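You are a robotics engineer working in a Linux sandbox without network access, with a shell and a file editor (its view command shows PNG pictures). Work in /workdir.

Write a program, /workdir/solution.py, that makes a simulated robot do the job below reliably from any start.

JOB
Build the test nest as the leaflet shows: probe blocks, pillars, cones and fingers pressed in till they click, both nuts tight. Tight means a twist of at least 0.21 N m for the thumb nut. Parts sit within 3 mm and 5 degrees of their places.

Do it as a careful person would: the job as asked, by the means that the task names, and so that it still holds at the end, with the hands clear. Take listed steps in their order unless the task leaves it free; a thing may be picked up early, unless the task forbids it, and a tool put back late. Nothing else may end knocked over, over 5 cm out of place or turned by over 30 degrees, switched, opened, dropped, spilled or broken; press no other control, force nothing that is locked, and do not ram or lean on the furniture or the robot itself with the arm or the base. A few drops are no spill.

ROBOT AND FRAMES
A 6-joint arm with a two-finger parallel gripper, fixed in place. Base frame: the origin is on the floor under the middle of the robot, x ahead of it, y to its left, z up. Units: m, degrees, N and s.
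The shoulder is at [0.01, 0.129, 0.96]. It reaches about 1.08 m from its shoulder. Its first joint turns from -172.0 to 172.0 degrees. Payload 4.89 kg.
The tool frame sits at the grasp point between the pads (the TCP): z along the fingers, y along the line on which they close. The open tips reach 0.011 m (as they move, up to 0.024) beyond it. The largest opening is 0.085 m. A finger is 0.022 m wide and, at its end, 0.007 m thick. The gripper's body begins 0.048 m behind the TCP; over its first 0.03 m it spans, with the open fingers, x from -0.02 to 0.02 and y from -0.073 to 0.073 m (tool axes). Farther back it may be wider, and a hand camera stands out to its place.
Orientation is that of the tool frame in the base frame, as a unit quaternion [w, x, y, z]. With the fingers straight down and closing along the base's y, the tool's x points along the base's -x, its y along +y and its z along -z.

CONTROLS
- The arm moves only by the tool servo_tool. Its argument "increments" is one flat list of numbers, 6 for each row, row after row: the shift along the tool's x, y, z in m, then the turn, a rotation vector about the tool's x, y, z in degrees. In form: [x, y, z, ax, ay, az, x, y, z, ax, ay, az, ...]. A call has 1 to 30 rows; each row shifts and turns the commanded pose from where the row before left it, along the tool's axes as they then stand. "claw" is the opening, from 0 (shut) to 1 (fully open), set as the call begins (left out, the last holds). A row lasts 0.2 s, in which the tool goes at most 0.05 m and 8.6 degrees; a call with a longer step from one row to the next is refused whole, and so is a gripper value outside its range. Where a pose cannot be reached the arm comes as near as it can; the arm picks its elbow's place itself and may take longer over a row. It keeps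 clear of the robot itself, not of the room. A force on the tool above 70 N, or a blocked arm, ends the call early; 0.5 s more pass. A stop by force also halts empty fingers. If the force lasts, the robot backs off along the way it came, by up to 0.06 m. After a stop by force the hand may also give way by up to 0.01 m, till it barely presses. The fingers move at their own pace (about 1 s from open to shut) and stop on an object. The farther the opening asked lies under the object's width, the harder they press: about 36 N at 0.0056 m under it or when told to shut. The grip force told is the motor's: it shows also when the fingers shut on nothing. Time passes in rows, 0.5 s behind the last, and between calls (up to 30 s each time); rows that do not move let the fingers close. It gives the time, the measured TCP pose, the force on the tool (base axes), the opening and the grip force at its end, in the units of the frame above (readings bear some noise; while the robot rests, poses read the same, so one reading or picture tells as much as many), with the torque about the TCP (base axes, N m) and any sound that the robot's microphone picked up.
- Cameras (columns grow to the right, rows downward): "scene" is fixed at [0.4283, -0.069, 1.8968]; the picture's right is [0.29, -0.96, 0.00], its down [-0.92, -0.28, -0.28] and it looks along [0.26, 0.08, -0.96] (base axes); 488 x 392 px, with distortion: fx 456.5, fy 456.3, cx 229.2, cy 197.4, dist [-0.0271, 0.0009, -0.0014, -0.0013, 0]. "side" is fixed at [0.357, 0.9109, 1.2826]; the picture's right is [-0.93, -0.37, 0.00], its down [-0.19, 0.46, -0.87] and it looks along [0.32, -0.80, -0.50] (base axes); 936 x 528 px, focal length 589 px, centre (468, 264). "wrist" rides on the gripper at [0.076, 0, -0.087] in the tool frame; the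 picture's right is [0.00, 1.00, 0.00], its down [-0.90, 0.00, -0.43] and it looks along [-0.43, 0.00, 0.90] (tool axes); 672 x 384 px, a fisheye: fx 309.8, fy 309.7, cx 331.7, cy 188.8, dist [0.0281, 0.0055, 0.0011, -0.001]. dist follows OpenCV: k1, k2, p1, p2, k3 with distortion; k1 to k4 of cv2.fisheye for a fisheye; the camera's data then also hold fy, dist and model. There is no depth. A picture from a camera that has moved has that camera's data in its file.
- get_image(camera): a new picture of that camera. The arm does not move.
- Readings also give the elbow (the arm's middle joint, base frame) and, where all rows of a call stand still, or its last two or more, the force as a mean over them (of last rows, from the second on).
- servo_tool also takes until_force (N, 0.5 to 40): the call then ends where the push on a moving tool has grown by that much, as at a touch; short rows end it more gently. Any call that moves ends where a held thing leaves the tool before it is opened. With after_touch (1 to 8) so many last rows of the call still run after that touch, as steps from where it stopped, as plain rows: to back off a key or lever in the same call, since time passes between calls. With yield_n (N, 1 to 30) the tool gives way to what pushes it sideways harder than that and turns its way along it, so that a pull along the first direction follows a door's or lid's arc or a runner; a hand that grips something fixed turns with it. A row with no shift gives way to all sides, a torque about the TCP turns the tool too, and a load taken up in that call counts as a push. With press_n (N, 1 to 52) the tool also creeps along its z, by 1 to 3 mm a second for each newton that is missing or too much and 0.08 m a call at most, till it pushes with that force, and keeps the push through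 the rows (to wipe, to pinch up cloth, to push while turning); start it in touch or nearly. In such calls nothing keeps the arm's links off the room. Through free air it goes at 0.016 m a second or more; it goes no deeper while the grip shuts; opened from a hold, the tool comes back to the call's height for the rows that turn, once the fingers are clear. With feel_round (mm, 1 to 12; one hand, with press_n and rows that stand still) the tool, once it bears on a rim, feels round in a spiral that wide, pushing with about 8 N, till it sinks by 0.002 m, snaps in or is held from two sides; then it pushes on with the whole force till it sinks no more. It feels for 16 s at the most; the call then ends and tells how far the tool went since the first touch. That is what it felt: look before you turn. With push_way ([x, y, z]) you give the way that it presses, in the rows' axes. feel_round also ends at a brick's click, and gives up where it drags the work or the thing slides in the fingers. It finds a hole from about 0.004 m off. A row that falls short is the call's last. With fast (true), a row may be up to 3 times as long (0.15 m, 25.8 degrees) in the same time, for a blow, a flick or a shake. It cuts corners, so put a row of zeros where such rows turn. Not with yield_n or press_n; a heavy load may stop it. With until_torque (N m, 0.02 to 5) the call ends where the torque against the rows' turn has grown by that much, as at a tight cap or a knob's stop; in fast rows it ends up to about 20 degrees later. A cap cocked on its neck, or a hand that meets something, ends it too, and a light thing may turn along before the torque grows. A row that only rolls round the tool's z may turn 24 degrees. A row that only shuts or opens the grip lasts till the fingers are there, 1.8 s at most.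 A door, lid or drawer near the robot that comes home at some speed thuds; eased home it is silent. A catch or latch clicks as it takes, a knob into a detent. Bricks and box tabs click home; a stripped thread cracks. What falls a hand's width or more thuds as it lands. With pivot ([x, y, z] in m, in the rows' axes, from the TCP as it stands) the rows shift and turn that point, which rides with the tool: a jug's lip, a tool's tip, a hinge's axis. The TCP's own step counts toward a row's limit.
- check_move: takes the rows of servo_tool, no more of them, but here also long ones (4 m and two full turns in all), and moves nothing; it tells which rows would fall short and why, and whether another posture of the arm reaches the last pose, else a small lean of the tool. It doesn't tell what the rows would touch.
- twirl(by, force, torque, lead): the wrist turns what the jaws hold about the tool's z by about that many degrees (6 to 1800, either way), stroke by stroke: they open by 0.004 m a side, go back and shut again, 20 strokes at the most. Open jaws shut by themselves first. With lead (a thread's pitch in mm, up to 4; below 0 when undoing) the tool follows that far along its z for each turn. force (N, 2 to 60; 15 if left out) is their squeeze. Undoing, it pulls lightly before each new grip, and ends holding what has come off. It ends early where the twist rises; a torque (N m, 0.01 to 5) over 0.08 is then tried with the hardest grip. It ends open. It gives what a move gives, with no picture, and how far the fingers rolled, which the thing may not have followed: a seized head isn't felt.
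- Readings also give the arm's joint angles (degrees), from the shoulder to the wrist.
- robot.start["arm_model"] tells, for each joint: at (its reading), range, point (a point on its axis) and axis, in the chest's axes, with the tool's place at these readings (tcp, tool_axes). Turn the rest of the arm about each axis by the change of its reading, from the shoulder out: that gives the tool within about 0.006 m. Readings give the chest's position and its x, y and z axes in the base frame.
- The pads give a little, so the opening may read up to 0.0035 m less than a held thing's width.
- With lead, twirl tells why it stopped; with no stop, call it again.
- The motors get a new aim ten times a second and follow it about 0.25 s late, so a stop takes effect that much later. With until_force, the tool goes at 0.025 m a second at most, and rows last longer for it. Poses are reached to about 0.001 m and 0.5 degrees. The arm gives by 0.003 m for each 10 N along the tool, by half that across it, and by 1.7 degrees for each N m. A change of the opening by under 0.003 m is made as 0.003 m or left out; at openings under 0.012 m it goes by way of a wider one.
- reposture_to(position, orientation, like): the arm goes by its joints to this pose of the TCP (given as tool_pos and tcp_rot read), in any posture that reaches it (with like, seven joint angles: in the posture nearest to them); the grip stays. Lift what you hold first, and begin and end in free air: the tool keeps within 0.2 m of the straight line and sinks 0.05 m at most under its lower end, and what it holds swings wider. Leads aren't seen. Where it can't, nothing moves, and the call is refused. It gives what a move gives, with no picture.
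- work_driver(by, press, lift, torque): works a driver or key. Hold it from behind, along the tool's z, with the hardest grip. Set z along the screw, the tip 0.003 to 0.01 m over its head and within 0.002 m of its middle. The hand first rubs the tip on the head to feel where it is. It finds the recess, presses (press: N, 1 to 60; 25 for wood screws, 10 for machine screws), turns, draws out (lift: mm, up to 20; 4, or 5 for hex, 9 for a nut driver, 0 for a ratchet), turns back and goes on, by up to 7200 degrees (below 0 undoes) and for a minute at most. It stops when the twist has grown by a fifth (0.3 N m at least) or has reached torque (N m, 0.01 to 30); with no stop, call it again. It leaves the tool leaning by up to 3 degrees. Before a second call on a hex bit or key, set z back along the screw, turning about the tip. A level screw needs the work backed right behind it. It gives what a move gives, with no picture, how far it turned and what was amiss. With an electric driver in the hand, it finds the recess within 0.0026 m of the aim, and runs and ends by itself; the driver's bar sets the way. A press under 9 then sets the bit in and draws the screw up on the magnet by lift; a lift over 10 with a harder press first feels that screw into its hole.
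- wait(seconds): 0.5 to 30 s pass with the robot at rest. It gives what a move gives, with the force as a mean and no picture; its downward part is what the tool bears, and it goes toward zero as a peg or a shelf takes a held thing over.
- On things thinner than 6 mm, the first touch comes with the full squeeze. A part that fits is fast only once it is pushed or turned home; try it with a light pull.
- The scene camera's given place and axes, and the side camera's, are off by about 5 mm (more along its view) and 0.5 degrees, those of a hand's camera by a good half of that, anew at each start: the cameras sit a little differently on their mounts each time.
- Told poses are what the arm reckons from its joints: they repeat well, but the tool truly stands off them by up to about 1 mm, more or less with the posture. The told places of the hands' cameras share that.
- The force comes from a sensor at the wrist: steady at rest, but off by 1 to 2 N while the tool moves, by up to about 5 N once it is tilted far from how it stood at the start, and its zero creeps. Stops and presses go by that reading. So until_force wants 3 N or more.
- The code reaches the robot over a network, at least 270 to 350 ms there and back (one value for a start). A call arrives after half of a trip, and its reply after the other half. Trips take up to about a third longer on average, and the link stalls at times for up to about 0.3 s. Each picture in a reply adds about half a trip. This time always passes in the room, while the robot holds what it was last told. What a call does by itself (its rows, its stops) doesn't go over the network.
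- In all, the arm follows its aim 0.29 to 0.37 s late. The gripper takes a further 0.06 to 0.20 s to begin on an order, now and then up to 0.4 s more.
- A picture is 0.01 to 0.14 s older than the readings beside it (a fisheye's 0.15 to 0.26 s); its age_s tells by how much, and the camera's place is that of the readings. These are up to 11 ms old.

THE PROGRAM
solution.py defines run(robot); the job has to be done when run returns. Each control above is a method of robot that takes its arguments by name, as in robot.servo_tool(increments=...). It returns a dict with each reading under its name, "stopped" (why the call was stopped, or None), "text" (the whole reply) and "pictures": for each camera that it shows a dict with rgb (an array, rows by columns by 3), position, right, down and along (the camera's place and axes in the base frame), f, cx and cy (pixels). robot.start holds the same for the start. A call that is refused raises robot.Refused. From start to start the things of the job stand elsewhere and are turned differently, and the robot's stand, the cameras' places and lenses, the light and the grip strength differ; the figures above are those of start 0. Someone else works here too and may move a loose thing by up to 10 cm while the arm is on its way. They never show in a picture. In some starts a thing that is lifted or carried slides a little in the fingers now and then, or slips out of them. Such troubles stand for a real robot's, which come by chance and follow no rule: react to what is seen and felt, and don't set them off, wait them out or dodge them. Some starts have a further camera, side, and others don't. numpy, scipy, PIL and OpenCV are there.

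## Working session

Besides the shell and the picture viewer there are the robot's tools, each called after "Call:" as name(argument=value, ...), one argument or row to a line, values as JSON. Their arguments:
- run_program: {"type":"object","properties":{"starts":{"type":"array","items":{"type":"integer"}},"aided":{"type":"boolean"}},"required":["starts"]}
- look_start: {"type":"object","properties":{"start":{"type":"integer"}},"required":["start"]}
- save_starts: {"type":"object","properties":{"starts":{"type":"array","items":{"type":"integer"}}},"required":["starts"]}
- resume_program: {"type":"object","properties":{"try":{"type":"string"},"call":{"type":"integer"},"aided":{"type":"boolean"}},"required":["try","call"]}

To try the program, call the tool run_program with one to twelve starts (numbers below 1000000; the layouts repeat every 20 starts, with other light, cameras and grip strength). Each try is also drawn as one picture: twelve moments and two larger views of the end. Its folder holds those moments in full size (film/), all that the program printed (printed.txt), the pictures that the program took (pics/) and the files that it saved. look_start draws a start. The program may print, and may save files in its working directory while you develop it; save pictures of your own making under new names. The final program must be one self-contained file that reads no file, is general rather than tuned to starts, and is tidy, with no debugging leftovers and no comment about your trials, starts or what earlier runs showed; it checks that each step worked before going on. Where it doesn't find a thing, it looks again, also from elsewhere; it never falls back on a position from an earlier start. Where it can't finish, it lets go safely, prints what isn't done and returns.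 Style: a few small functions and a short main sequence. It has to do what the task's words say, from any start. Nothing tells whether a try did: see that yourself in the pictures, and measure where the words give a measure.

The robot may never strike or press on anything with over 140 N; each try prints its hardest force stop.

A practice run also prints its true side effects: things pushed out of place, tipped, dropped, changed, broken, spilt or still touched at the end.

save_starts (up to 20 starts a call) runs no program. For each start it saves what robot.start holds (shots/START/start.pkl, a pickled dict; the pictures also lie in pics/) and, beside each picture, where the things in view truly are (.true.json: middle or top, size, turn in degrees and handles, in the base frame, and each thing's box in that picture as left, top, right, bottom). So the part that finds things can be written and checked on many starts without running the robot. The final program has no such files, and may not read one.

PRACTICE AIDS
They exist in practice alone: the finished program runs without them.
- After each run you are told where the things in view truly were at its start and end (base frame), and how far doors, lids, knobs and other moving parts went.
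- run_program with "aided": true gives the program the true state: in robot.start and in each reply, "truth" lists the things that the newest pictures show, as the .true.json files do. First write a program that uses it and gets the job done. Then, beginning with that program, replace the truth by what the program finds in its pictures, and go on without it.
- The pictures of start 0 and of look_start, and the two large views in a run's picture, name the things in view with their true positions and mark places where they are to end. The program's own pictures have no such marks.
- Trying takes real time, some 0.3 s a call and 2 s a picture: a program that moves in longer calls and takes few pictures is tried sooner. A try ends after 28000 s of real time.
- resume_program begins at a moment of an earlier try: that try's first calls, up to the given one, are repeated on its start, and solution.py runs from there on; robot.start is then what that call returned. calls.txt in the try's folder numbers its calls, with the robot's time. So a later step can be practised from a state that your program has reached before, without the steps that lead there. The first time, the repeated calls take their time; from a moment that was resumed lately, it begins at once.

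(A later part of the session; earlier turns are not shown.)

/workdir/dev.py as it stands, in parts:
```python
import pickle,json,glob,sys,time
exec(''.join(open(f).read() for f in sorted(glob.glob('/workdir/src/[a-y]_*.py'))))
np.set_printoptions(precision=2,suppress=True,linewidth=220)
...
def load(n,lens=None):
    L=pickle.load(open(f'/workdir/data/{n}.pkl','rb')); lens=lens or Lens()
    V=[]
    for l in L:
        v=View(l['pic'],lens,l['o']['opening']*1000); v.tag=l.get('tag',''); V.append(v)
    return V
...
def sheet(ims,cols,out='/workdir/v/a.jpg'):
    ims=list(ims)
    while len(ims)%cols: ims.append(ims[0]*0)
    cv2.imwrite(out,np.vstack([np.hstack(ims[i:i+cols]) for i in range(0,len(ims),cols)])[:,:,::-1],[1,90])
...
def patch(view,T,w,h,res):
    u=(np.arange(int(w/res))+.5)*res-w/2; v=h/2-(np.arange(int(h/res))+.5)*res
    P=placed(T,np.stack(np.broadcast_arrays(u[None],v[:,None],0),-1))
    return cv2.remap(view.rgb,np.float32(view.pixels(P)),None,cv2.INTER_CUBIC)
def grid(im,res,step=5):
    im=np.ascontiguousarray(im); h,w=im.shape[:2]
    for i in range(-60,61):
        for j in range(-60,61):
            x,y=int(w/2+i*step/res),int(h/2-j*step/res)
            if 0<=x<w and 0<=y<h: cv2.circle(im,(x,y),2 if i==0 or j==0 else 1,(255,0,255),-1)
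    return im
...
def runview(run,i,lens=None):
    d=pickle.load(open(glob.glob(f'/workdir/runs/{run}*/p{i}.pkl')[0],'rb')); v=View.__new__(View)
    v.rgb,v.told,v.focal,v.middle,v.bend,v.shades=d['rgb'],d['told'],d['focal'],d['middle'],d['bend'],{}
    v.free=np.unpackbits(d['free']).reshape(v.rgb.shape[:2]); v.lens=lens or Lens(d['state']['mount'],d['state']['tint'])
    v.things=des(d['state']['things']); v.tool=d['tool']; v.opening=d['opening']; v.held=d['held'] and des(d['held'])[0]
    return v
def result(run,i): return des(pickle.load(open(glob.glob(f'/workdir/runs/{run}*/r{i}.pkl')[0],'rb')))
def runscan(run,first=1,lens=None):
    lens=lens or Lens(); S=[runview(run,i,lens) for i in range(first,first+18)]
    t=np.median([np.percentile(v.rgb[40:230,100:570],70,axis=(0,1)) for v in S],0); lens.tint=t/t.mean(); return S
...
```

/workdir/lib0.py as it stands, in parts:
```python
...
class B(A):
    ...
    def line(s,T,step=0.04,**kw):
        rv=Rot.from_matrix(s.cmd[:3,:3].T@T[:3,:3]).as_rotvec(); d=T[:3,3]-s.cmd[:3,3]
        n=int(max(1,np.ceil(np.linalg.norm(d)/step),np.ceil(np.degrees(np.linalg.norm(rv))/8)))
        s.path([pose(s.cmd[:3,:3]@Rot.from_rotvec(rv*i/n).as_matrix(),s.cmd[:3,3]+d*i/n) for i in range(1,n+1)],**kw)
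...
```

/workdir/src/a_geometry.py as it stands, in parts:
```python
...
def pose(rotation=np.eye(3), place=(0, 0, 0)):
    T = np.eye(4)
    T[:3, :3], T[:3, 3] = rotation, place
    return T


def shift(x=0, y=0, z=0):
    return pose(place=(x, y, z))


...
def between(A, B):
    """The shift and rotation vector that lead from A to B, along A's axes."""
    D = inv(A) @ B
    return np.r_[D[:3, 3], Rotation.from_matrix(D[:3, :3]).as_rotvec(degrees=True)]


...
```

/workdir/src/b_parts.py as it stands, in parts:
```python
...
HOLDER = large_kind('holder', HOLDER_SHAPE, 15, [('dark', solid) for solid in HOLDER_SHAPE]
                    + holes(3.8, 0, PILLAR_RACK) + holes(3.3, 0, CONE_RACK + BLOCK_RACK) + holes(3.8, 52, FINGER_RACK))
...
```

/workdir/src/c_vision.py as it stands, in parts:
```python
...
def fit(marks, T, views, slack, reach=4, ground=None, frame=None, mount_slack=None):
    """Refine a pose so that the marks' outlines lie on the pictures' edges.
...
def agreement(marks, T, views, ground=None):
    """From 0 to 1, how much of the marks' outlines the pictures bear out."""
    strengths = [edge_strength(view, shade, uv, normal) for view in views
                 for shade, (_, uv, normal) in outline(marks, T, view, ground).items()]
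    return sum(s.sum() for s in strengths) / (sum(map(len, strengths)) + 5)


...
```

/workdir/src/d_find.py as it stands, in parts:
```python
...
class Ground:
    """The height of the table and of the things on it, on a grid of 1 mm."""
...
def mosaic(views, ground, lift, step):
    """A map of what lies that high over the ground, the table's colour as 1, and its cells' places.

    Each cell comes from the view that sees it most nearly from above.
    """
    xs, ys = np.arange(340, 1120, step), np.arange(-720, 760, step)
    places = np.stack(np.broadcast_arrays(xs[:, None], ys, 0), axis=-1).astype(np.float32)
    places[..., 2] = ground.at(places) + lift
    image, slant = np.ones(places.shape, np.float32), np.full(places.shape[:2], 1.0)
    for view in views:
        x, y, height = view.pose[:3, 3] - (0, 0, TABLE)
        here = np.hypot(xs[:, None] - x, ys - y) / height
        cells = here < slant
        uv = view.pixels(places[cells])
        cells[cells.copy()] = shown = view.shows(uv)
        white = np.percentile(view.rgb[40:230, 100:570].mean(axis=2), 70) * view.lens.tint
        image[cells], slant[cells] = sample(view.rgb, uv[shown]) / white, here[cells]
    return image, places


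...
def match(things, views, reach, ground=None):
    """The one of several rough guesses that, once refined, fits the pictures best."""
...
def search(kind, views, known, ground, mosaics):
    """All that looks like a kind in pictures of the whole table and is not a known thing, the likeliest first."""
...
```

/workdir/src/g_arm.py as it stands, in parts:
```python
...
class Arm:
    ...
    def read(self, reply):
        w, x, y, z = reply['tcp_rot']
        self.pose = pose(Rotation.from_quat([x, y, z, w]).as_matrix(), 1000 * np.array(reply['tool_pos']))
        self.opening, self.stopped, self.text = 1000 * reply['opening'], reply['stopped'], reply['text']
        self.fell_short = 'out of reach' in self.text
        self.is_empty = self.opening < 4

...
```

```bash
cd /workdir; cat t26.py; cat show.py
```

```text
exec(open('dev.py').read())
import re
key={'nest base':'base','carrier plate':'carrier plate','reference board':'board','spacer sleeve':'sleeve','press bar':'press bar','red probe block':'red block','blue probe block':'blue block','yellow probe block':'yellow block','support pillar':'pillar','guide cone':'cone','thumb nut':'thumb nut','push finger':'finger'}
for pre in sys.argv[1:]:
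  for f in sorted(glob.glob(f'runs/{pre}*/state0.pkl')):
    n=int(re.search(r'start(\d+)',f).group(1)); st=pickle.load(open(f,'rb'))[0]; K=des(st['things']); H=des(st['hints']); out=[]
    for t in TRUTH[str(n%20)]:
        c=1000*np.array(t['centre']); d=min([norm((k.middle-c)[:2]) for k in K if k.kind.name==key[t['name']]]+[999])
        if d>12: out.append('%s %s off%.0f hint%.0f'%(key[t['name']],c[:2],d,min([norm((k.middle-c)[:2]) for k in H if k.kind.name==key[t['name']]]+[999])))
    print(f[5:-11],len(K),out)
"""show.py RUN p1 p2 ...  [h=half]: crops round the result of each picture"""
exec(open('/workdir/dev.py').read())
ims=[];run=sys.argv[1];half=90;size=450;cols=3
for a in sys.argv[2:]:
    if a[0]=='h': half=int(a[1:]); continue
    if a[0]=='s': size=int(a[1:]); continue
    if a[0]=='c': cols=int(a[1:]); continue
    if '_' in a: run=a; continue
    i=int(a); v=runview(run,i)
    try: R=result(run,i)
    except IndexError:
        try: R=result(run,i+1)
        except IndexError: R=[]
    if half==0:
        im=draw(v,[(t.marks,t.pose) for t in R],text=a); im[v.free==0]=im[v.free==0]*.8+(40,0,0); ims.append(im)
    else: ims.append(draw(v,[(t.marks,t.pose) for t in R],R[0].middle if R else placed(v.pose,(0,-24,173)),half,size,run[-4:]+' '+a))
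sheet(ims,min(cols,len(ims)))
```

```bash
cd /workdir; export OMP_NUM_THREADS=1 OPENBLAS_NUM_THREADS=1; cat > t30.py <<'EOF'
"""t30.py RUN : track the holder through all inspections"""
exec(open('dev.py').read())
import re
for run in sys.argv[1:]:
    txt=open(glob.glob(f'runs/{run}*/out.txt')[0]).read().split('\n'); H=None; last=''; out=[]
    for l in txt:
        if l.startswith('STEP 12'): break
        if l.startswith('  move'): last=' '.join(l.split()[1:4])[:18]+' '+re.search(r'up\S+',l).group(0)
        if "'press_n': 10" in l: last+=' PRESS'
        m=re.match(r'  inspect p(\d+) ',l)
        if not m: continue
        i=int(m.group(1))
        if i>130: break
        V=[runview(run,i-1)]; V.append(runview(run,i,V[0].lens)); K=V[1].things
        if H is None: H=[t for t in K if t.kind is HOLDER][0].pose; H0=H
        if norm(V[0].pose[:2,3]-H[:2,3])>200: continue
        t0=time.time(); T=fit(HOLDER.stances[0].marks,H,V,(5,5,0,0,0,2),8); T=fit(HOLDER.stances[0].marks,T,V,(1,1,0,0,0,.5),3)
        d=between(H,T)
        if norm(d)>1.2: out.append('p%d %s: %s tot %s sc%.2f'%(i,last,d[[0,1,5]].round(1),between(H0,T)[[0,1,5]].round(1),agreement(HOLDER.stances[0].marks,T,V)))
        H=T
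    print(run,'%.2fs'%(time.time()-t0),*out,sep='\n  ')
EOF
(python t30.py 015_start42 015_start20 015_start38 > o1.txt &  python t30.py 015_start27 015_start33 015_start23 > o2.txt; wait); cat o1.txt o2.txt
```

```text
015_start42
  0.12s
  p31 red block set_down up1.0 PRESS: [ 3.2 -1.8  0.3] tot [ 3.4 -2.   0.2] sc0.49
  p96 cone set_down goal up1.0 PRESS: [1.7 0.9 0.6] tot [ 4.5 -0.8  0.8] sc0.87
  p117 cone set_down goal up1.0 PRESS: [ 1.6 -3.4  0.7] tot [ 5.5 -4.5  1.4] sc0.86
015_start20
  0.11s
  p49 blue block set_dow up1.0 PRESS: [ 5.6  1.7 -0.3] tot [ 5.8  2.  -0.3] sc0.78
  p124 cone set_down goal up1.0 PRESS: [ 2.4 -0.7  1.1] tot [8.  1.5 0.8] sc0.76
015_start38
  0.12s
  p37 yellow block set_d up1.0 PRESS: [4.  2.5 0.1] tot [ 4.   1.6 -0. ] sc0.83
  p87 cone set_down goal up1.0 PRESS: [ 1.4 -4.4  0.4] tot [ 5.4 -3.3  0.4] sc0.81
  p92 cone set_down goal up1.0 PRESS: [ 0.3 -1.6  0.3] tot [ 5.7 -4.9  0.7] sc0.82
  p103 cone set_down goal up1.0 PRESS: [1.3 1.6 2.3] tot [ 6.6 -3.1  3. ] sc0.73
015_start27
  0.11s
  p46 : [-1.2 -0.7 -0.2] tot [-1.2 -0.7 -0.2] sc0.91
  p60 yellow block set_d up-0.0: [-1.4 -0.2  0.1] tot [-2.3 -0.3  0.1] sc0.84
  p78 pillar set_down go up1.0 PRESS: [ 2.9 -0.2  0.4] tot [1.4 0.5 0.2] sc0.88
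  p90 pillar set_down go up0.0: [ 1.3 -0.4  0.1] tot [1.5 0.  0.2] sc0.95
  p113 cone set_down goal up1.0 PRESS: [5.4 0.4 1.2] tot [6.5 0.1 1.4] sc0.88
015_start33
  0.11s
  p31 red block set_down up1.0: [ 0.1 -1.3 -0. ] tot [-0.2 -0.3 -0. ] sc0.50
  p58 pillar set_down go up1.0 PRESS: [ 1.6 -7.9  1.7] tot [ 1.9 -7.2  1.6] sc0.89
015_start23
  0.11s
  p61 pillar set_down go up1.0 PRESS: [ 3.  -0.6  0.4] tot [ 2.3 -1.3  0.2] sc0.84
  p76 pillar set_down go up1.0 PRESS: [ 2.  -2.7  0.6] tot [ 4.6 -4.3  0.8] sc0.88
  p92 pillar set_down go up0.0: [ 1.  -0.8 -0. ] tot [ 4.9 -4.7  0.8] sc0.83
```

```bash
cd /workdir; cat > t31.py <<'EOF'
import re,glob,sys
for f in sorted(glob.glob(f'runs/{sys.argv[1]}*/out.txt')):
    parts=open(f).read().split('\n  move ')[1:]; n=0
    for p in parts:
        head=p.split('\n')[0]; body=p.split('\n  inspect')[0]
        if 'set_down' not in head or 'up1.0' not in head: continue
        a=re.search(r'aim p(\d+) held \[(.*?)\].* T \[(.*?)\]\n  truth .*?\[(.*?)\] tilt (\d+)',body)
        if not a: continue
        T=list(map(float,a.group(3).split())); rest=body[a.end():]
        t=re.search(r"'until_force': 4\} p\[(.*?)\] F(\[.*?\]).*",rest)
        if not t: continue
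        P=list(map(float,t.group(1).split()))
        w=re.search(r"'press_n': 10.*?p\[(.*?)\].*touch: (\[.*?\])",rest)
        h=re.search(r'worth(\S+) short(\S+).*slant(\d+)',head).groups()
        print(f[14:16],'p'+a.group(1),head[:4],h,'err',re.sub(' +',' ',a.group(4)),'tilt',a.group(5),'stop %.1f'%(P[2]-T[2]),t.group(2) if 'stopped' in t.group(0) else '', 'PRESS %.1f %s'%(float(w.group(1).split()[2])-T[2],[round(1000*x,1) for x in eval(w.group(2))]) if w else '')
        if w: n+=1
        if w and n>=1: break
EOF
python t31.py 015 | tr -d "'"
```

```text
20 p32 red  (0.86, 0.0, 40) err -0.1 1.5 -0.5 tilt 0 stop 12.3 [-1.9, 2.0, -0.2] PRESS 2.1 [1.2, -2.0, -10.1]
23 p32 red  (0.86, 0.0, 40) err -0.1 0.7 0.9 tilt 0 stop 0.0  
23 p43 yell (0.86, 0.0, 40) err -0.2 -0.4 1.2 tilt 0 stop 9.2 [0.9, 0.5, 0.8] PRESS -0.4 [0.4, 2.3, 0.1]
27 p47 red  (0.77, 0.0, 70) err -0.4 1.8 0.5 tilt 1 stop 1.1 [2.8, 0.5, -1.3] 
27 p56 yell (0.86, 0.0, 40) err  0. 0.4 -0.4 tilt 0 stop 2.0 [-1.6, 0.8, 1.0] 
27 p67 blue (0.86, 0.0, 40) err -1.7 0.4 -1.  tilt 0 stop 10.4 [-1.2, 2.1, -0.8] PRESS 2.1 [2.8, 2.7, -0.2]
30 p29 red  (0.86, 0.0, 40) err -0.4 3.6 -2.9 tilt 19 stop 13.5 [0.5, 1.1, 4.2] PRESS 13.3 [0.1, -0.3, 0.0]
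31 p29 red  (0.79, 0.0, 60) err -0.1 0.2 0.  tilt 1 stop 0.7 [1.3, -0.1, 0.1] 
31 p35 yell (0.86, 0.0, 40) err  0.1 -0.3 1.4 tilt 0 stop -0.1  
31 p44 blue (0.86, 0.0, 40) err -0. 0.2 1.1 tilt 0 stop -0.3  
31 p53 pill (0.84, 0.0, 60) err -0.2 -0. -0.3 tilt 0 stop 9.5 [0.1, -1.3, 0.5] PRESS 0.6 [-3.2, -0.9, -0.1]
33 p29 red  (0.58, 0.0, 75) err -0.2 0.2 0.6 tilt 0 stop 0.4 [4.5, 0.0, 4.6] 
33 p41 blue (0.86, 0.0, 40) err -0.2 -0. 1.  tilt 0 stop 0.5  
33 p50 pill (0.84, 0.0, 60) err -0.3 0.6 -0.3 tilt 1 stop 0.5  
33 p56 pill (0.83, 0.0, 60) err -0.7 -0.1 2.1 tilt 1 stop 6.9 [-1.7, -1.6, 1.4] PRESS -2.1 [-4.2, -2.8, -0.6]
38 p29 red  (0.77, 0.7, 70) err  0. 1.1 -0.4 tilt 0 stop 10.7 [-0.7, 3.5, 0.7] PRESS 1.9 [-0.2, -1.0, -0.1]
39 p47 red  (0.86, 0.0, 40) err  0.5 2.1 -3.8 tilt 20 stop 14.2 [-0.6, -0.3, -0.2] PRESS 13.9 [-1.4, 0.0, 0.0]
42 p29 red  (0.82, 0.0, 60) err 0.1 0.2 0.8 tilt 0 stop 9.2 [-2.4, 2.8, 2.8] PRESS 0.6 [-3.1, -3.5, 0.0]
45 p35 yell (0.86, 0.0, 40) err -1. -0.1 -1.5 tilt 1 stop 2.1 [1.3, -0.2, 0.5] 
45 p41 blue (0.86, 0.0, 50) err  0.7 0. -1.4 tilt 0 stop 5.2 [0.6, 0.1, -0.9] PRESS 1.8 [0.1, -2.8, -0.2]
57 p32 red  (0.40, 0.0, 40) err  0.2 -0.8 1.3 tilt 0 stop 7.7 [-1.6, -0.1, -0.3] PRESS -0.4 [-2.5, -1.9, 0.2]
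```

```bash
cd /workdir; export OMP_NUM_THREADS=1 OPENBLAS_NUM_THREADS=1; cat > t32.py <<'EOF'
exec(open('dev.py').read().replace("np.arange(340, 1120, step), np.arange(-720, 760, step)","np.arange(200, 1200, step), np.arange(-900, 900, step)"))
import inspect
src=''.join(open(f).read() for f in sorted(glob.glob('/workdir/src/[a-y]_*.py'))).replace("np.arange(340, 1120, step), np.arange(-720, 760, step)","np.arange(200, 1200, step), np.arange(-900, 900, step)")
exec(src)
ims=[]
for r in sys.argv[1:]:
    S=runscan(r); im,P=mosaic(S,Ground([]),0,2.5); im=np.ascontiguousarray(np.clip(im[::-1,::-1]*190,0,255).astype(np.uint8))
    for x in range(300,1200,100): cv2.line(im,(0,int((1200-x)/2.5)),(12,int((1200-x)/2.5)),(255,0,0),1); cv2.putText(im,str(x),(14,int((1200-x)/2.5)+4),0,.4,(255,0,0))
    for y in range(-800,900,200): cv2.putText(im,'|'+str(y),(int((900-y)/2.5),395),0,.4,(255,0,0))
    cv2.putText(im,r,(80,14),0,.5,(0,0,255)); ims.append(im)
sheet(ims,2)
EOF
python t32.py 015_start24 015_start30 015_start33 015_start31 015_start27 015_start39
```

```text
(no output)
```

View /workdir/v/a.jpg

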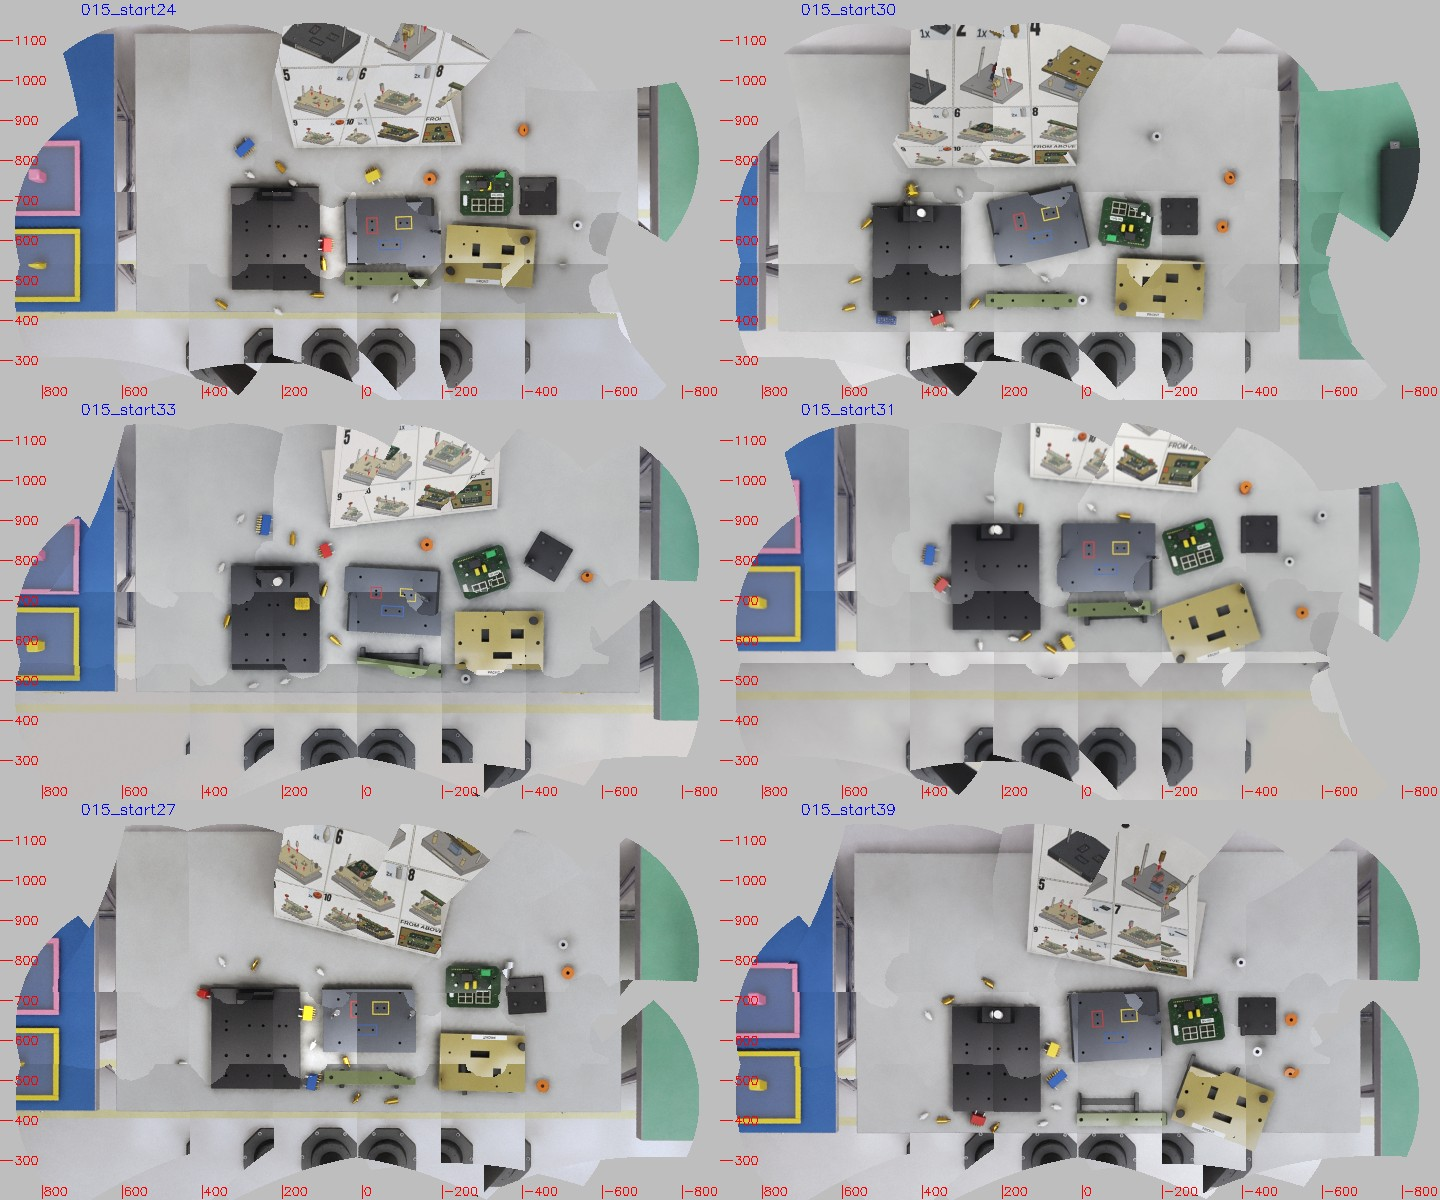

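```bash
cd /workdir; cat > t33.py <<'EOF'
import re,glob,sys,collections,numpy as np
G=collections.defaultdict(lambda:([],[]))
for f in sorted(glob.glob(f'runs/{sys.argv[1]}*/out.txt')):
    for m in re.finditer(r'inspect p(\d+) .*?-> ([a-z ]+) \[(.*?)\] tilt(\d+).* sc(\S+)\n  truth .*?\[(.*?)\] tilt (\d+)',open(f).read()):
        e=np.linalg.norm(np.array(m.group(6).split(),float)); G[m.group(2)][int(e>6)].append((float(m.group(5)),f[14:16]+':'+m.group(1),round(e)))
for k,(a,b) in G.items():
    a.sort(); b.sort(reverse=True)
    print(k,'true n',len(a),'med',a[len(a)//2][0] if a else '', 'low',[x[:2] for x in a[:5]],'| false n',len(b),b[:8])
EOF
python t33.py 015 | tr -d "'"
```

```text
red block true n 30 med 0.92 low [(0.74, 30:36), (0.77, 39:46), (0.79, 33:28), (0.81, 23:28), (0.81, 30:28)] | false n 0 []
yellow block true n 36 med 0.94 low [(0.71, 23:39), (0.79, 57:39), (0.83, 30:54), (0.84, 27:55), (0.84, 45:31)] | false n 5 [(0.76, 39:94, 8), (0.76, 39:107, 8), (0.75, 39:60, 8), (0.75, 39:58, 7), (0.74, 27:58, 9)]
blue block true n 28 med 0.94 low [(0.8, 57:45), (0.83, 27:63), (0.84, 33:37), (0.84, 39:136), (0.92, 23:49)] | false n 23 [(0.75, 30:88, 908), (0.75, 30:160, 917), (0.64, 30:94, 907), (0.63, 30:84, 907), (0.61, 30:86, 909), (0.6, 30:198, 911), (0.59, 30:162, 909), (0.56, 30:232, 1042)]
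pillar true n 123 med 0.81 low [(0.73, 20:71), (0.74, 31:137), (0.74, 31:73), (0.74, 42:67), (0.75, 31:165)] | false n 25 [(0.85, 33:58, 9), (0.84, 33:64, 9), (0.8, 42:76, 9), (0.8, 31:75, 6), (0.8, 23:76, 9), (0.79, 20:74, 9), (0.76, 57:69, 9), (0.74, 57:63, 9)]
carrier plate true n 39 med 0.66 low [(0.58, 20:195), (0.6, 27:182), (0.61, 42:210), (0.62, 33:238), (0.63, 27:285)] | false n 0 []
cone true n 83 med 0.92 low [(0.74, 33:138), (0.74, 39:177), (0.75, 33:100), (0.76, 27:107), (0.77, 23:109)] | false n 148 [(0.94, 38:115, 37), (0.93, 45:116, 288), (0.93, 39:207, 229), (0.93, 39:200, 157), (0.93, 38:284, 50), (0.93, 38:278, 50), (0.93, 38:232, 50), (0.93, 38:226, 49)]
board true n 30 med 0.79 low [(0.75, 20:206), (0.77, 20:414), (0.77, 45:146), (0.78, 20:278), (0.78, 20:300)] | false n 0 []
sleeve true n 12 med 0.93 low [(0.66, 45:156), (0.8, 45:158), (0.89, 42:326), (0.93, 23:138), (0.93, 23:141)] | false n 0 []
press bar true n 8 med 0.88 low [(0.54, 45:170), (0.57, 23:147), (0.57, 39:230), (0.59, 42:335), (0.88, 42:332)] | false n 0 []
base true n 6 med 0.77 low [(0.43, 45:94), (0.58, 30:92), (0.66, 30:186), (0.77, 39:105), (0.77, 39:89)] | false n 0 []
```

```bash
cd /workdir; python lg.py 015_start42 17 17 | cut -c1-330 | head -40;  python lg.py 015_start42 16 16 | cut -c1-330 | head -20; python lg.py 015_start20 12 12 | cut -c1-200 | head -12
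```

```text
== 015_start42
STEP 17 thumb nut c1281 t3160 real5824 cpu368
 inspect p340 thumb nut [ 858.5 -484. 746. ] tilt0 yaw-0 sc0.89 -> thumb nut [ 858.4 -483.6 746.3] tilt0 yaw2 sc0.90
 move thumb nut set_down goal [-50. -5. -0.] up1.0 w30 worth0.75 short0.0 spread5 pick tilt10 cam-0.2 slant10 at [ 862.9 -484.7 765.9]
 - c1290 t3184 n3 {claw: 0.0} p[ 862.4 -484.8 765.6] F[-0.6, 0.6, -0.4] o27.6 
 aim p341 held [ 1.2 -0.5 0.8 0.2 0.7 0. ] sc0.16>0.82 T [691. 304.6 780.3]
 - c1295 t3195 n2 {until_force: 4} p[691.2 305.1 781.7] F[-0.2, 0.7, -0.3] o27.6 r 2: TOUCH 
 inspect p343 thumb nut [687. 303.3 761. ] tilt0 yaw33 sc1.00 -> thumb nut [687.3 303.8 761.6] tilt0 yaw1 sc0.91
 move thumb nut screw_on goal [97.6 0. 85. ] up1.0 w30 worth0.71 short0.0 spread5 pick tilt0 cam-0.0 slant0 at [687.3 303.8 781.2]
 - c1306 t3217 n3 {claw: 0.0} p[687.5 303.5 781.4] F[-0.5, 0.7, -0.4] o29.3 
 aim p344 held [ 1.7 1. 0.5 -0.2 0.3 -0. ] sc0.08>0.82 T [683.6 -40.6 871.8]
 - c1311 t3226 n5 {until_force: 4} p[682.9 -40.5 880.1] F[-1.5, 0.2, -0.7] o29.3 r 5: TOUCH 
 - c1312 t3294 n0 {by: 1800, force: 20, torque: 0.3, lead: (1.25)} p[681.2 -40.8 878.5] F[-0.8, 0.8, -0.9] o43.7 | fingers rolled: 1060.0 | strokes: 7
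 - c1313 t3359 n0 {by: 1800, force: 20, torque: 0.3, lead: (1.25)} p[681.7 -40.7 876.6] F[-0.4, 0.8, -1.4] o42.7 | fingers rolled: 900.0 | strokes: 6
 - c1314 t3422 n0 {by: 1800, force: 20, torque: 0.3, lead: (1.25)} p[681.5 -40.9 876.3] F[-0.1, 0.6, -1.0] o41.5 the twist at the wrist rose to the torque asked for | fingers rolled: 470.0 | strokes: 7 | stopped: the twist at the wrist rose to the torque asked
 - c1315 t3450 n0 {by: -360, force: 20, torque: 0.3, lead: (-1.25)} p[681.5 -40.6 877.8] F[-0.4, 0.5, -0.8] o44.9 | fingers rolled: -360.0 | strokes: 3
 - c1316 t3493 n0 {by: 1800, force: 20, torque: 0.3, lead: (1.25)} p[681.3 -41.1 876.9] F[0.1, 0.9, -1.0] o44.4 the twist at the wrist rose to the torque asked for | fingers rolled: 334.0 | strokes: 6 | stopped: the twist at the wrist rose to the torque asked 
 - c1317 t3521 n0 {by: -360, force: 20, torque: 0.3, lead: (-1.25)} p[681.5 -40.4 878.7] F[-0.2, 0.8, -0.6] o43.9 | fingers rolled: -360.0 | strokes: 3
 - c1318 t3555 n0 {by: 1800, force: 20, torque: 0.3, lead: (1.25)} p[681.7 -40.1 877.9] F[-0.5, 0.9, -0.8] o42.5 the twist at the wrist rose to the torque asked for | fingers rolled: 296.0 | strokes: 4 | stopped: the twist at the wrist rose to the torque asked
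 - c1319 t3591 n0 {by: -360, force: 20, torque: 0.3, lead: (-1.25)} p[681.2 -40.2 879. ] F[-0.5, 0.5, -1.0] o42.7 | fingers rolled: -360.0 | strokes: 4
 - c1320 t3621 n0 {by: 1800, force: 20, torque: 0.3, lead: (1.25)} p[682. -40.4 878.2] F[-0.4, 0.7, -0.8] o41.5 the twist at the wrist rose to the torque asked for | fingers rolled: 317.0 | strokes: 4 | stopped: the twist at the wrist rose to the torque asked 
 - c1321 t3670 n0 {by: -360, force: 20, torque: 0.3, lead: (-1.25)} p[681.2 -40.3 880. ] F[-0.6, 0.7, -0.8] o42.7 | fingers rolled: -360.0 | strokes: 5
 - c1322 t3712 n0 {by: 1800, force: 20, torque: 0.3, lead: (1.25)} p[681.4 -40.5 878.6] F[0.0, 0.7, -0.4] o42.0 the twist at the wrist rose to the torque asked for | fingers rolled: 286.0 | strokes: 6 | stopped: the twist at the wrist rose to the torque asked 
 - c1323 t3740 n0 {by: -360, force: 20, torque: 0.3, lead: (-1.25)} p[681.4 -40.7 880.2] F[-0.3, 0.5, -1.2] o43.7 | fingers rolled: -360.0 | strokes: 3
Stopped: the thumb nut does not get tight. Not fitted: thumb nut, finger, finger.
END step 17 t3744 real8013 cpu373 end
== 015_start42
STEP 16 thumb nut c1262 t2957 real5033 cpu366
 inspect p337 thumb nut [ 787. -497.7 745.9] tilt0 yaw-1 sc0.90 -> thumb nut [ 786.9 -497.8 746.5] tilt0 yaw0 sc0.90
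 move thumb nut screw_on goal [-97.6 0. 85. ] up1.0 w30 worth0.71 short0.0 spread5 pick tilt0 cam0.0 slant0 at [ 786.9 -497.8 766.1]
 - c1271 t2979 n3 {claw: 0.0} p[ 787.4 -497.4 765.8] F[-0.5, 0.1, -0.5] o28.1 
 aim p338 held [ 1.4 -1.3 -0.3 0.4 0.4 -0. ] sc0.28>0.80 T [878.4 -26.2 871.3]
 - c1276 t2988 n5 {until_force: 4} p[877.7 -26.9 879. ] F[-0.2, 0.8, -0.3] o27.6 r 5: TOUCH 
 - c1277 t3055 n0 {by: 1800, force: 20, torque: 0.3, lead: (1.25)} p[877.5 -26.6 875.9] F[-0.8, 0.5, -1.4] o41.5 | fingers rolled: 1050.0 | strokes: 7
 - c1278 t3119 n0 {by: 1800, force: 20, torque: 0.3, lead: (1.25)} p[877.1 -26.7 873.2] F[-0.7, 0.6, -1.0] o41.5 | fingers rolled: 900.0 | strokes: 6
 - c1279 t3157 n0 {by: 1800, force: 20, torque: 0.3, lead: (1.25)} p[876.8 -26.9 871.9] F[-0.3, 0.7, -1.0] o42.0 the twist at the wrist rose to the torque asked for | fingers rolled: 285.0 | strokes: 4 | stopped: the twist at the wrist rose to the torque asked
END step 17 t3744 real8013 cpu373 end
== 015_start20
STEP 12 board c847 t1999 real3359 cpu191
 inspect p206 board [ 833. -148.1 757.1] tilt1 yaw-91 sc0.82 -> board [ 832.9 -148. 756.7] tilt2 yaw-92 sc0.75
 truth reference board [ 0.1 -2. 0.5] tilt 0 size [0.125, 0.11, 0.017]
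 move board lower_on goal [0. 0. 8.] up1.0 w26 worth1.00 short0.0 spread5 pick tilt2 cam0.0 slant0 at [ 839.9 -145.1 783.8]
 - c855 t2018 n11 {until_force: 5} p[ 839.7 -145.1 787.8] F[0.0, 0.1, 1.7] o34.0 r 11: TOUCH 
Trying again: the fingers stopped 5 mm short of the board.
 inspect p208 board [ 832.9 -148. 756.7] tilt2 yaw-92 sc0.75 -> board [ 833. -148.4 756.1] tilt0 yaw-91 sc0.81
 truth reference board [-0. -1.6 0.2] tilt 0 size [0.125, 0.11, 0.017]
 move board lower_on goal [0. 0. 8.] up1.0 w26 worth0.60 short0.0 spread5 pick tilt0 cam-0.0 slant0 at [ 840.1 -146.2 783.2]
 - c866 t2038 n11 {until_force: 5} p[ 840.2 -146.3 786.9] F[0.4, -0.1, 2.2] o34.0 r 11: TOUCH 
Trying again: the fingers stopped 5 mm short of the board.
```

```bash
cd /workdir; export OMP_NUM_THREADS=1 OPENBLAS_NUM_THREADS=1; grep -h -A3 "inspect p[0-9]* board" runs/015_start{23,39,42,45}/out.txt | grep -E "inspect|truth" | cut -c1-140; grep -h -A14 "move board" runs/015_start{23,39,42,45}/out.txt | grep -E "move board|'until_force': 5} .* n11|n11|'claw': 0.0" | cut -c1-170; cat > t34.py <<'EOF'
exec(open('dev.py').read())
ims=[]
for a in sys.argv[1:]:
    run,i=a.split(':'); i=int(i); t=result(run,i)[0]
    for j in (i-1,i):
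        v=runview(run,j); im=grid(patch(v,t.pose@shift(0,10,12),100,90,.2),.2); ims.append(im)
sheet(ims,4)
EOF
python t34.py 015_start20:206 015_start45:146 015_start23:133 015_start39:216
```

```text
  inspect p133 board [ 818.4 -125.9  757. ] tilt0 yaw-101 sc0.81 -> board [ 818.7 -125.2  757.1] tilt2 yaw-102 sc0.79
  truth reference board [0.3 0.2 0.2] tilt 0 size [0.125, 0.11, 0.017]
  inspect p136 board [744.2  82.1 794.8] tilt0 yaw-94 sc1.00 -> None
  inspect p216 board [ 652.6 -295.1  756.9] tilt1 yaw-83 sc0.84 -> board [ 652.4 -294.9  756.7] tilt1 yaw-83 sc0.78
  truth reference board [ 1.6 -1.1  0.2] tilt 0 size [0.125, 0.11, 0.017]
  inspect p219 board [637.8 -91.1 794.8] tilt0 yaw-87 sc1.00 -> None
  inspect p321 board [ 843.5 -265.1  757.8] tilt1 yaw89 sc0.75 -> board [ 843.8 -265.3  756.9] tilt2 yaw88 sc0.78
  truth reference board [-1.8  0.3  0.4] tilt 0 size [0.125, 0.11, 0.017]
  inspect p324 board [781.  -33.5 794.8] tilt0 yaw-176 sc1.00 -> None
  inspect p146 board [ 756.5 -185.   757. ] tilt1 yaw-10 sc0.74 -> board [ 757.1 -184.9  757. ] tilt1 yaw-9 sc0.77
  truth reference board [-0.1 -1.1 -0.1] tilt 0 size [0.125, 0.11, 0.017]
  inspect p149 board [717.7  26.8 794.8] tilt0 yaw-86 sc1.00 -> None
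  move board lower_on goal [0. 0. 8.] up1.0  w26 worth1.00 short0.0 spread5 pick tilt2 cam-0.0 slant0 at [ 826.  -123.4  784.2]
   - c614 t1388 n11 {'until_force': 5} p[ 825.7 -122.8  785. ] F[0.1, -0.9, 1.0] M[0.04, -0.02, -0.01] o33.8  
   - c615 t1390 n3 {'claw': 0.0} p[ 825.7 -122.7  785. ] F[0.1, 0.4, 0.8] M[-0.05, -0.02, -0.01] o26.6  mean force: [0.25, 0.3, 0.71]
   . c617 t1395 n11  p[751.6  84.  856.7] F[1.2, -0.4, 0.1] M[0.03, 0.16, 0.02] o26.6  
   - c623 t1405 n3 {'claw': 0.0} p[748.8  84.8 873.2] F[1.1, -0.1, -0.1] M[-0.01, 0.14, -0.01] o0.0  mean force: [1.21, 0.01, 0.1]
  move board lower_on goal [0. 0. 8.] up1.0  w26 worth1.00 short0.0 spread5 pick tilt1 cam-0.0 slant0 at [ 658.9 -291.1  783.9]
   - c834 t1892 n11 {'until_force': 5} p[ 659.1 -291.4  784.3] F[-0.2, -2.0, 2.5] M[0.1, -0.09, 0.01] o33.6  
   - c835 t1894 n3 {'claw': 0.0} p[ 659.1 -291.2  783.3] F[-1.0, 0.1, -0.5] M[0.07, -0.12, 0.02] o26.5  mean force: [-0.78, -0.28, 0.43]
   - c843 t1908 n3 {'claw': 0.0} p[643.9 -87.6 868.5] F[-0.8, -0.5, -0.7] M[0.1, -0.13, -0.01] o0.0  mean force: [-0.83, -0.3, -0.71]
  move board lower_on goal [ 0. -0.  8.] up1.0  w26 worth1.00 short0.0 spread5 pick tilt2 cam-0.0 slant0 at [ 837.4 -268.3  784.1]
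   - c1188 t2781 n11 {'until_force': 5} p[ 837.5 -267.7  784.7] F[-0.6, 0.5, -0.2] M[0.01, -0.1, 0.01] o34.1  
   - c1189 t2783 n3 {'claw': 0.0} p[ 837.3 -268.7  784.2] F[-0.8, 0.2, -0.4] M[-0.02, -0.06, 0.05] o26.9  mean force: [-0.83, 0.42, -0.3]
  move board lower_on goal [0. 0. 8.] up1.0  w26 worth1.00 short0.0 spread5 pick tilt1 cam-0.0 slant0 at [ 755.4 -177.8  784.1]
   - c620 t1411 n11 {'until_force': 5} p[ 755.7 -177.4  783.8] F[0.2, 0.0, 0.9] M[0.0, -0.06, 0.02] o33.9  
   - c621 t1413 n3 {'claw': 0.0} p[ 755.7 -177.4  783.8] F[-0.9, 0.4, 0.1] M[-0.02, -0.08, 0.02] o26.7  mean force: [-0.72, 0.19, 0.2]
   - c629 t1429 n3 {'claw': 0.0} p[725.7  29.6 865.7] F[-0.9, 0.1, -0.7] M[-0.01, -0.13, 0.0] o0.0  mean force: [-0.88, 0.14, -0.44]
```

View /workdir/v/a.jpg

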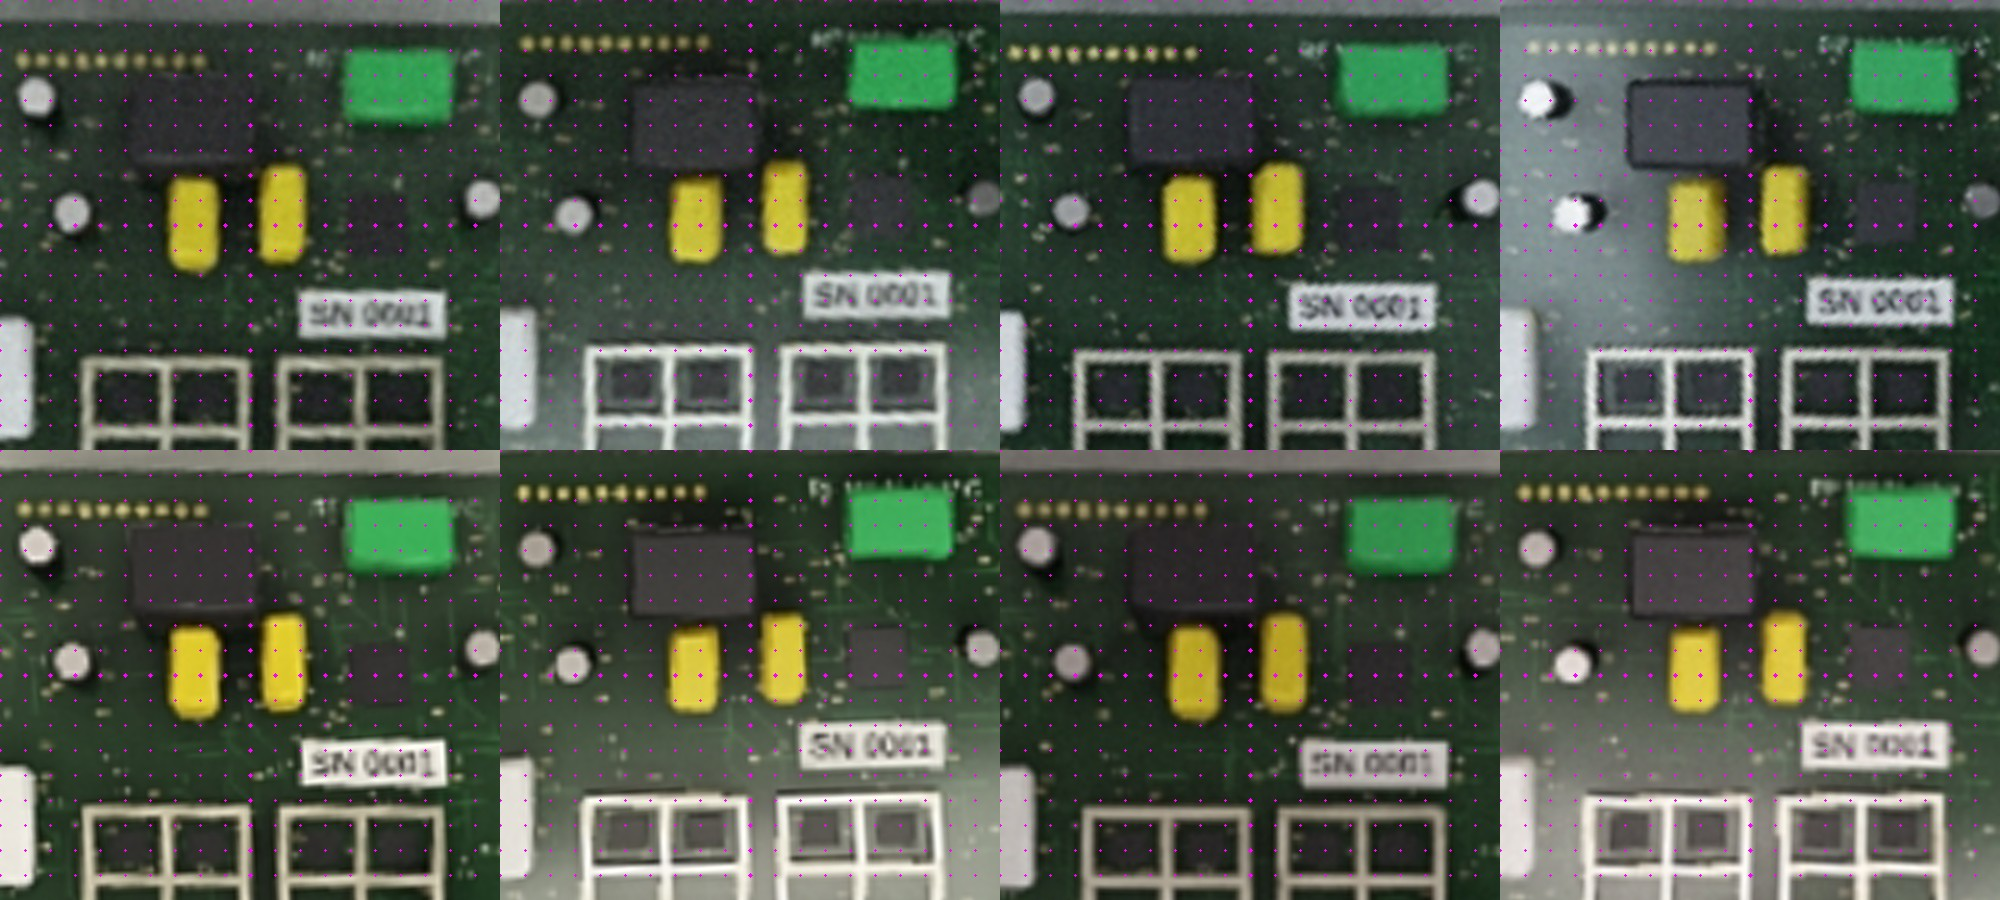

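```bash
cd /workdir; grep -h -A12 "move board" runs/015_start20/out.txt | grep -E "move board|'until_force': 5}" | cut -c1-150 | head -24; python - <<'EOF'
import pickle
for t in pickle.load(open('/workdir/runs/015_start20/endtruth.pkl','rb')): print(t['name'],t['centre'],t['yaw'],t['tilt'],t['foot_top_z'])
EOF
```

```text
  move board lower_on goal [0. 0. 8.] up1.0  w26 worth1.00 short0.0 spread5 pick tilt2 cam0.0 slant0 at [ 839.9 -145.1  783.8]
   - c855 t2018 n11 {'until_force': 5} p[ 839.7 -145.1  787.8] F[0.0, 0.1, 1.7] M[0.03, -0.02, 0.03] o34.0 stopped in row 11: the force on the tool ch
  move board lower_on goal [0. 0. 8.] up1.0  w26 worth0.60 short0.0 spread5 pick tilt0 cam-0.0 slant0 at [ 840.1 -146.2  783.2]
   - c866 t2038 n11 {'until_force': 5} p[ 840.2 -146.3  786.9] F[0.4, -0.1, 2.2] M[0.07, -0.01, 0.01] o34.0 stopped in row 11: the force on the tool c
  move board lower_on goal [0. 0. 8.] up1.0  w26 worth0.20 short0.0 spread5 pick tilt2 cam0.0 slant0 at [ 838.9 -145.7  783.3]
   - c919 t2134 n11 {'until_force': 5} p[ 838.7 -144.8  787.4] F[1.0, 0.2, 1.9] M[-0.01, 0.1, 0.02] o34.0 stopped in row 11: the force on the tool cha
  move board lower_on goal [0. 0. 8.] up1.0  w26 worth-0.20 short0.0 spread5 pick tilt0 cam-0.0 slant0 at [ 840.  -145.9  784. ]
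   - c972 t2232 n11 {'until_force': 5} p[ 839.6 -145.9  787.1] F[0.5, 0.4, 1.4] M[-0.01, 0.05, 0.01] o34.0 stopped in row 11: the force on the tool ch
  move board lower_on goal [0. 0. 8.] up1.0  w26 worth-0.60 short0.0 spread5 pick tilt0 cam-0.0 slant0 at [ 840.2 -145.8  783.7]
   - c1035 t2345 n11 {'until_force': 5} p[ 839.8 -145.5  786.8] F[0.1, 0.5, 1.7] M[-0.03, 0.01, 0.0] o34.0 stopped in row 11: the force on the tool ch
  move board lower_on goal [0. 0. 8.] up1.0  w26 worth-1.00 short0.0 spread5 pick tilt0 cam-0.0 slant0 at [ 840.2 -146.   784.4]
   - c1088 t2441 n11 {'until_force': 5} p[ 839.5 -146.2  787. ] F[0.7, 0.4, 1.7] M[-0.01, 0.09, -0.01] o34.0 stopped in row 11: the force on the tool 
  move board lower_on goal [0. 0. 8.] up1.0  w26 worth-1.40 short0.0 spread5 pick tilt2 cam0.0 slant0 at [ 839.4 -145.3  783.8]
   - c1141 t2538 n11 {'until_force': 5} p[ 839.2 -145.4  787.5] F[1.0, 0.5, 1.6] M[-0.02, 0.12, -0.01] o34.0 stopped in row 11: the force on the tool 
  move board lower_on goal [0. 0. 8.] up1.0  w26 worth-1.80 short0.0 spread5 pick tilt3 cam0.0 slant0 at [ 839.  -145.4  783.4]
   - c1194 t2632 n11 {'until_force': 5} p[ 839.  -145.4  787.5] F[0.6, 0.2, 1.9] M[0.0, 0.05, -0.01] o34.0 stopped in row 11: the force on the tool ch
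  move board lower_on goal [0. 0. 8.] up1.0  w26 worth-2.20 short0.0 spread5 pick tilt0 cam-0.0 slant0 at [ 840.4 -145.8  783.7]
   - c1257 t2745 n11 {'until_force': 5} p[ 840.  -145.9  787.1] F[0.7, 0.4, 1.9] M[-0.01, 0.05, 0.01] o34.0 stopped in row 11: the force on the tool c
  move board lower_on goal [0. 0. 8.] up1.0  w26 worth-2.60 short0.0 spread5 pick tilt2 cam0.0 slant0 at [ 839.4 -145.4  783.3]
   - c1310 t2841 n11 {'until_force': 5} p[ 839.6 -145.4  787.7] F[0.9, 0.2, 2.0] M[0.02, 0.09, 0.01] o34.0 stopped in row 11: the force on the tool ch
  move board lower_on goal [0. 0. 8.] up1.0  w26 worth-3.00 short0.0 spread5 pick tilt3 cam0.0 slant0 at [ 839.1 -145.4  783.6]
   - c1363 t2938 n11 {'until_force': 5} p[ 839.  -145.7  787.6] F[1.2, 0.2, 2.1] M[0.0, 0.17, 0.0] o34.0 stopped in row 11: the force on the tool chan
  move board lower_on goal [0. 0. 8.] up1.0  w26 worth-3.40 short0.0 spread5 pick tilt0 cam-0.0 slant0 at [ 840.6 -146.   783.7]
   - c1416 t3034 n11 {'until_force': 5} p[ 840.7 -146.2  786.8] F[0.2, 0.5, 1.8] M[-0.02, 0.03, 0.01] o34.0 stopped in row 11: the force on the tool c
nest base [0.768, 0.058, 0.8] 87.0 0 [0.74, 0.859]
carrier plate [0.768, 0.058, 0.801] 87.0 0 [0.786, 0.816]
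reference board [0.834, -0.15, 0.764] -92.0 0 [0.756, 0.773]
spacer sleeve [0.889, -0.442, 0.76] -172.0 0 [0.74, 0.78]
spacer sleeve [0.928, -0.258, 0.76] -155.0 0 [0.74, 0.78]
press bar [0.636, 0.062, 0.762] -90.0 0 [0.756, 0.768]
red probe block [0.749, 0.019, 0.773] 87.0 0 [0.752, 0.793]
blue probe block [0.796, 0.056, 0.773] 87.0 0 [0.752, 0.793]
yellow probe block [0.748, 0.093, 0.773] 87.0 0 [0.752, 0.793]
support pillar [0.707, -0.017, 0.769] -50.0 0 [0.752, 0.786]
support pillar [0.823, -0.023, 0.769] 11.0 0 [0.752, 0.786]
support pillar [0.714, 0.138, 0.769] -134.0 0 [0.752, 0.786]
support pillar [0.83, 0.133, 0.769] -152.0 0 [0.752, 0.786]
guide cone [0.831, 0.095, 0.8] -65.0 1 [0.787, 0.813]
guide cone [0.705, 0.021, 0.8] 86.0 1 [0.787, 0.813]
guide cone [0.735, -0.01, 0.8] 112.0 0 [0.787, 0.813]
```

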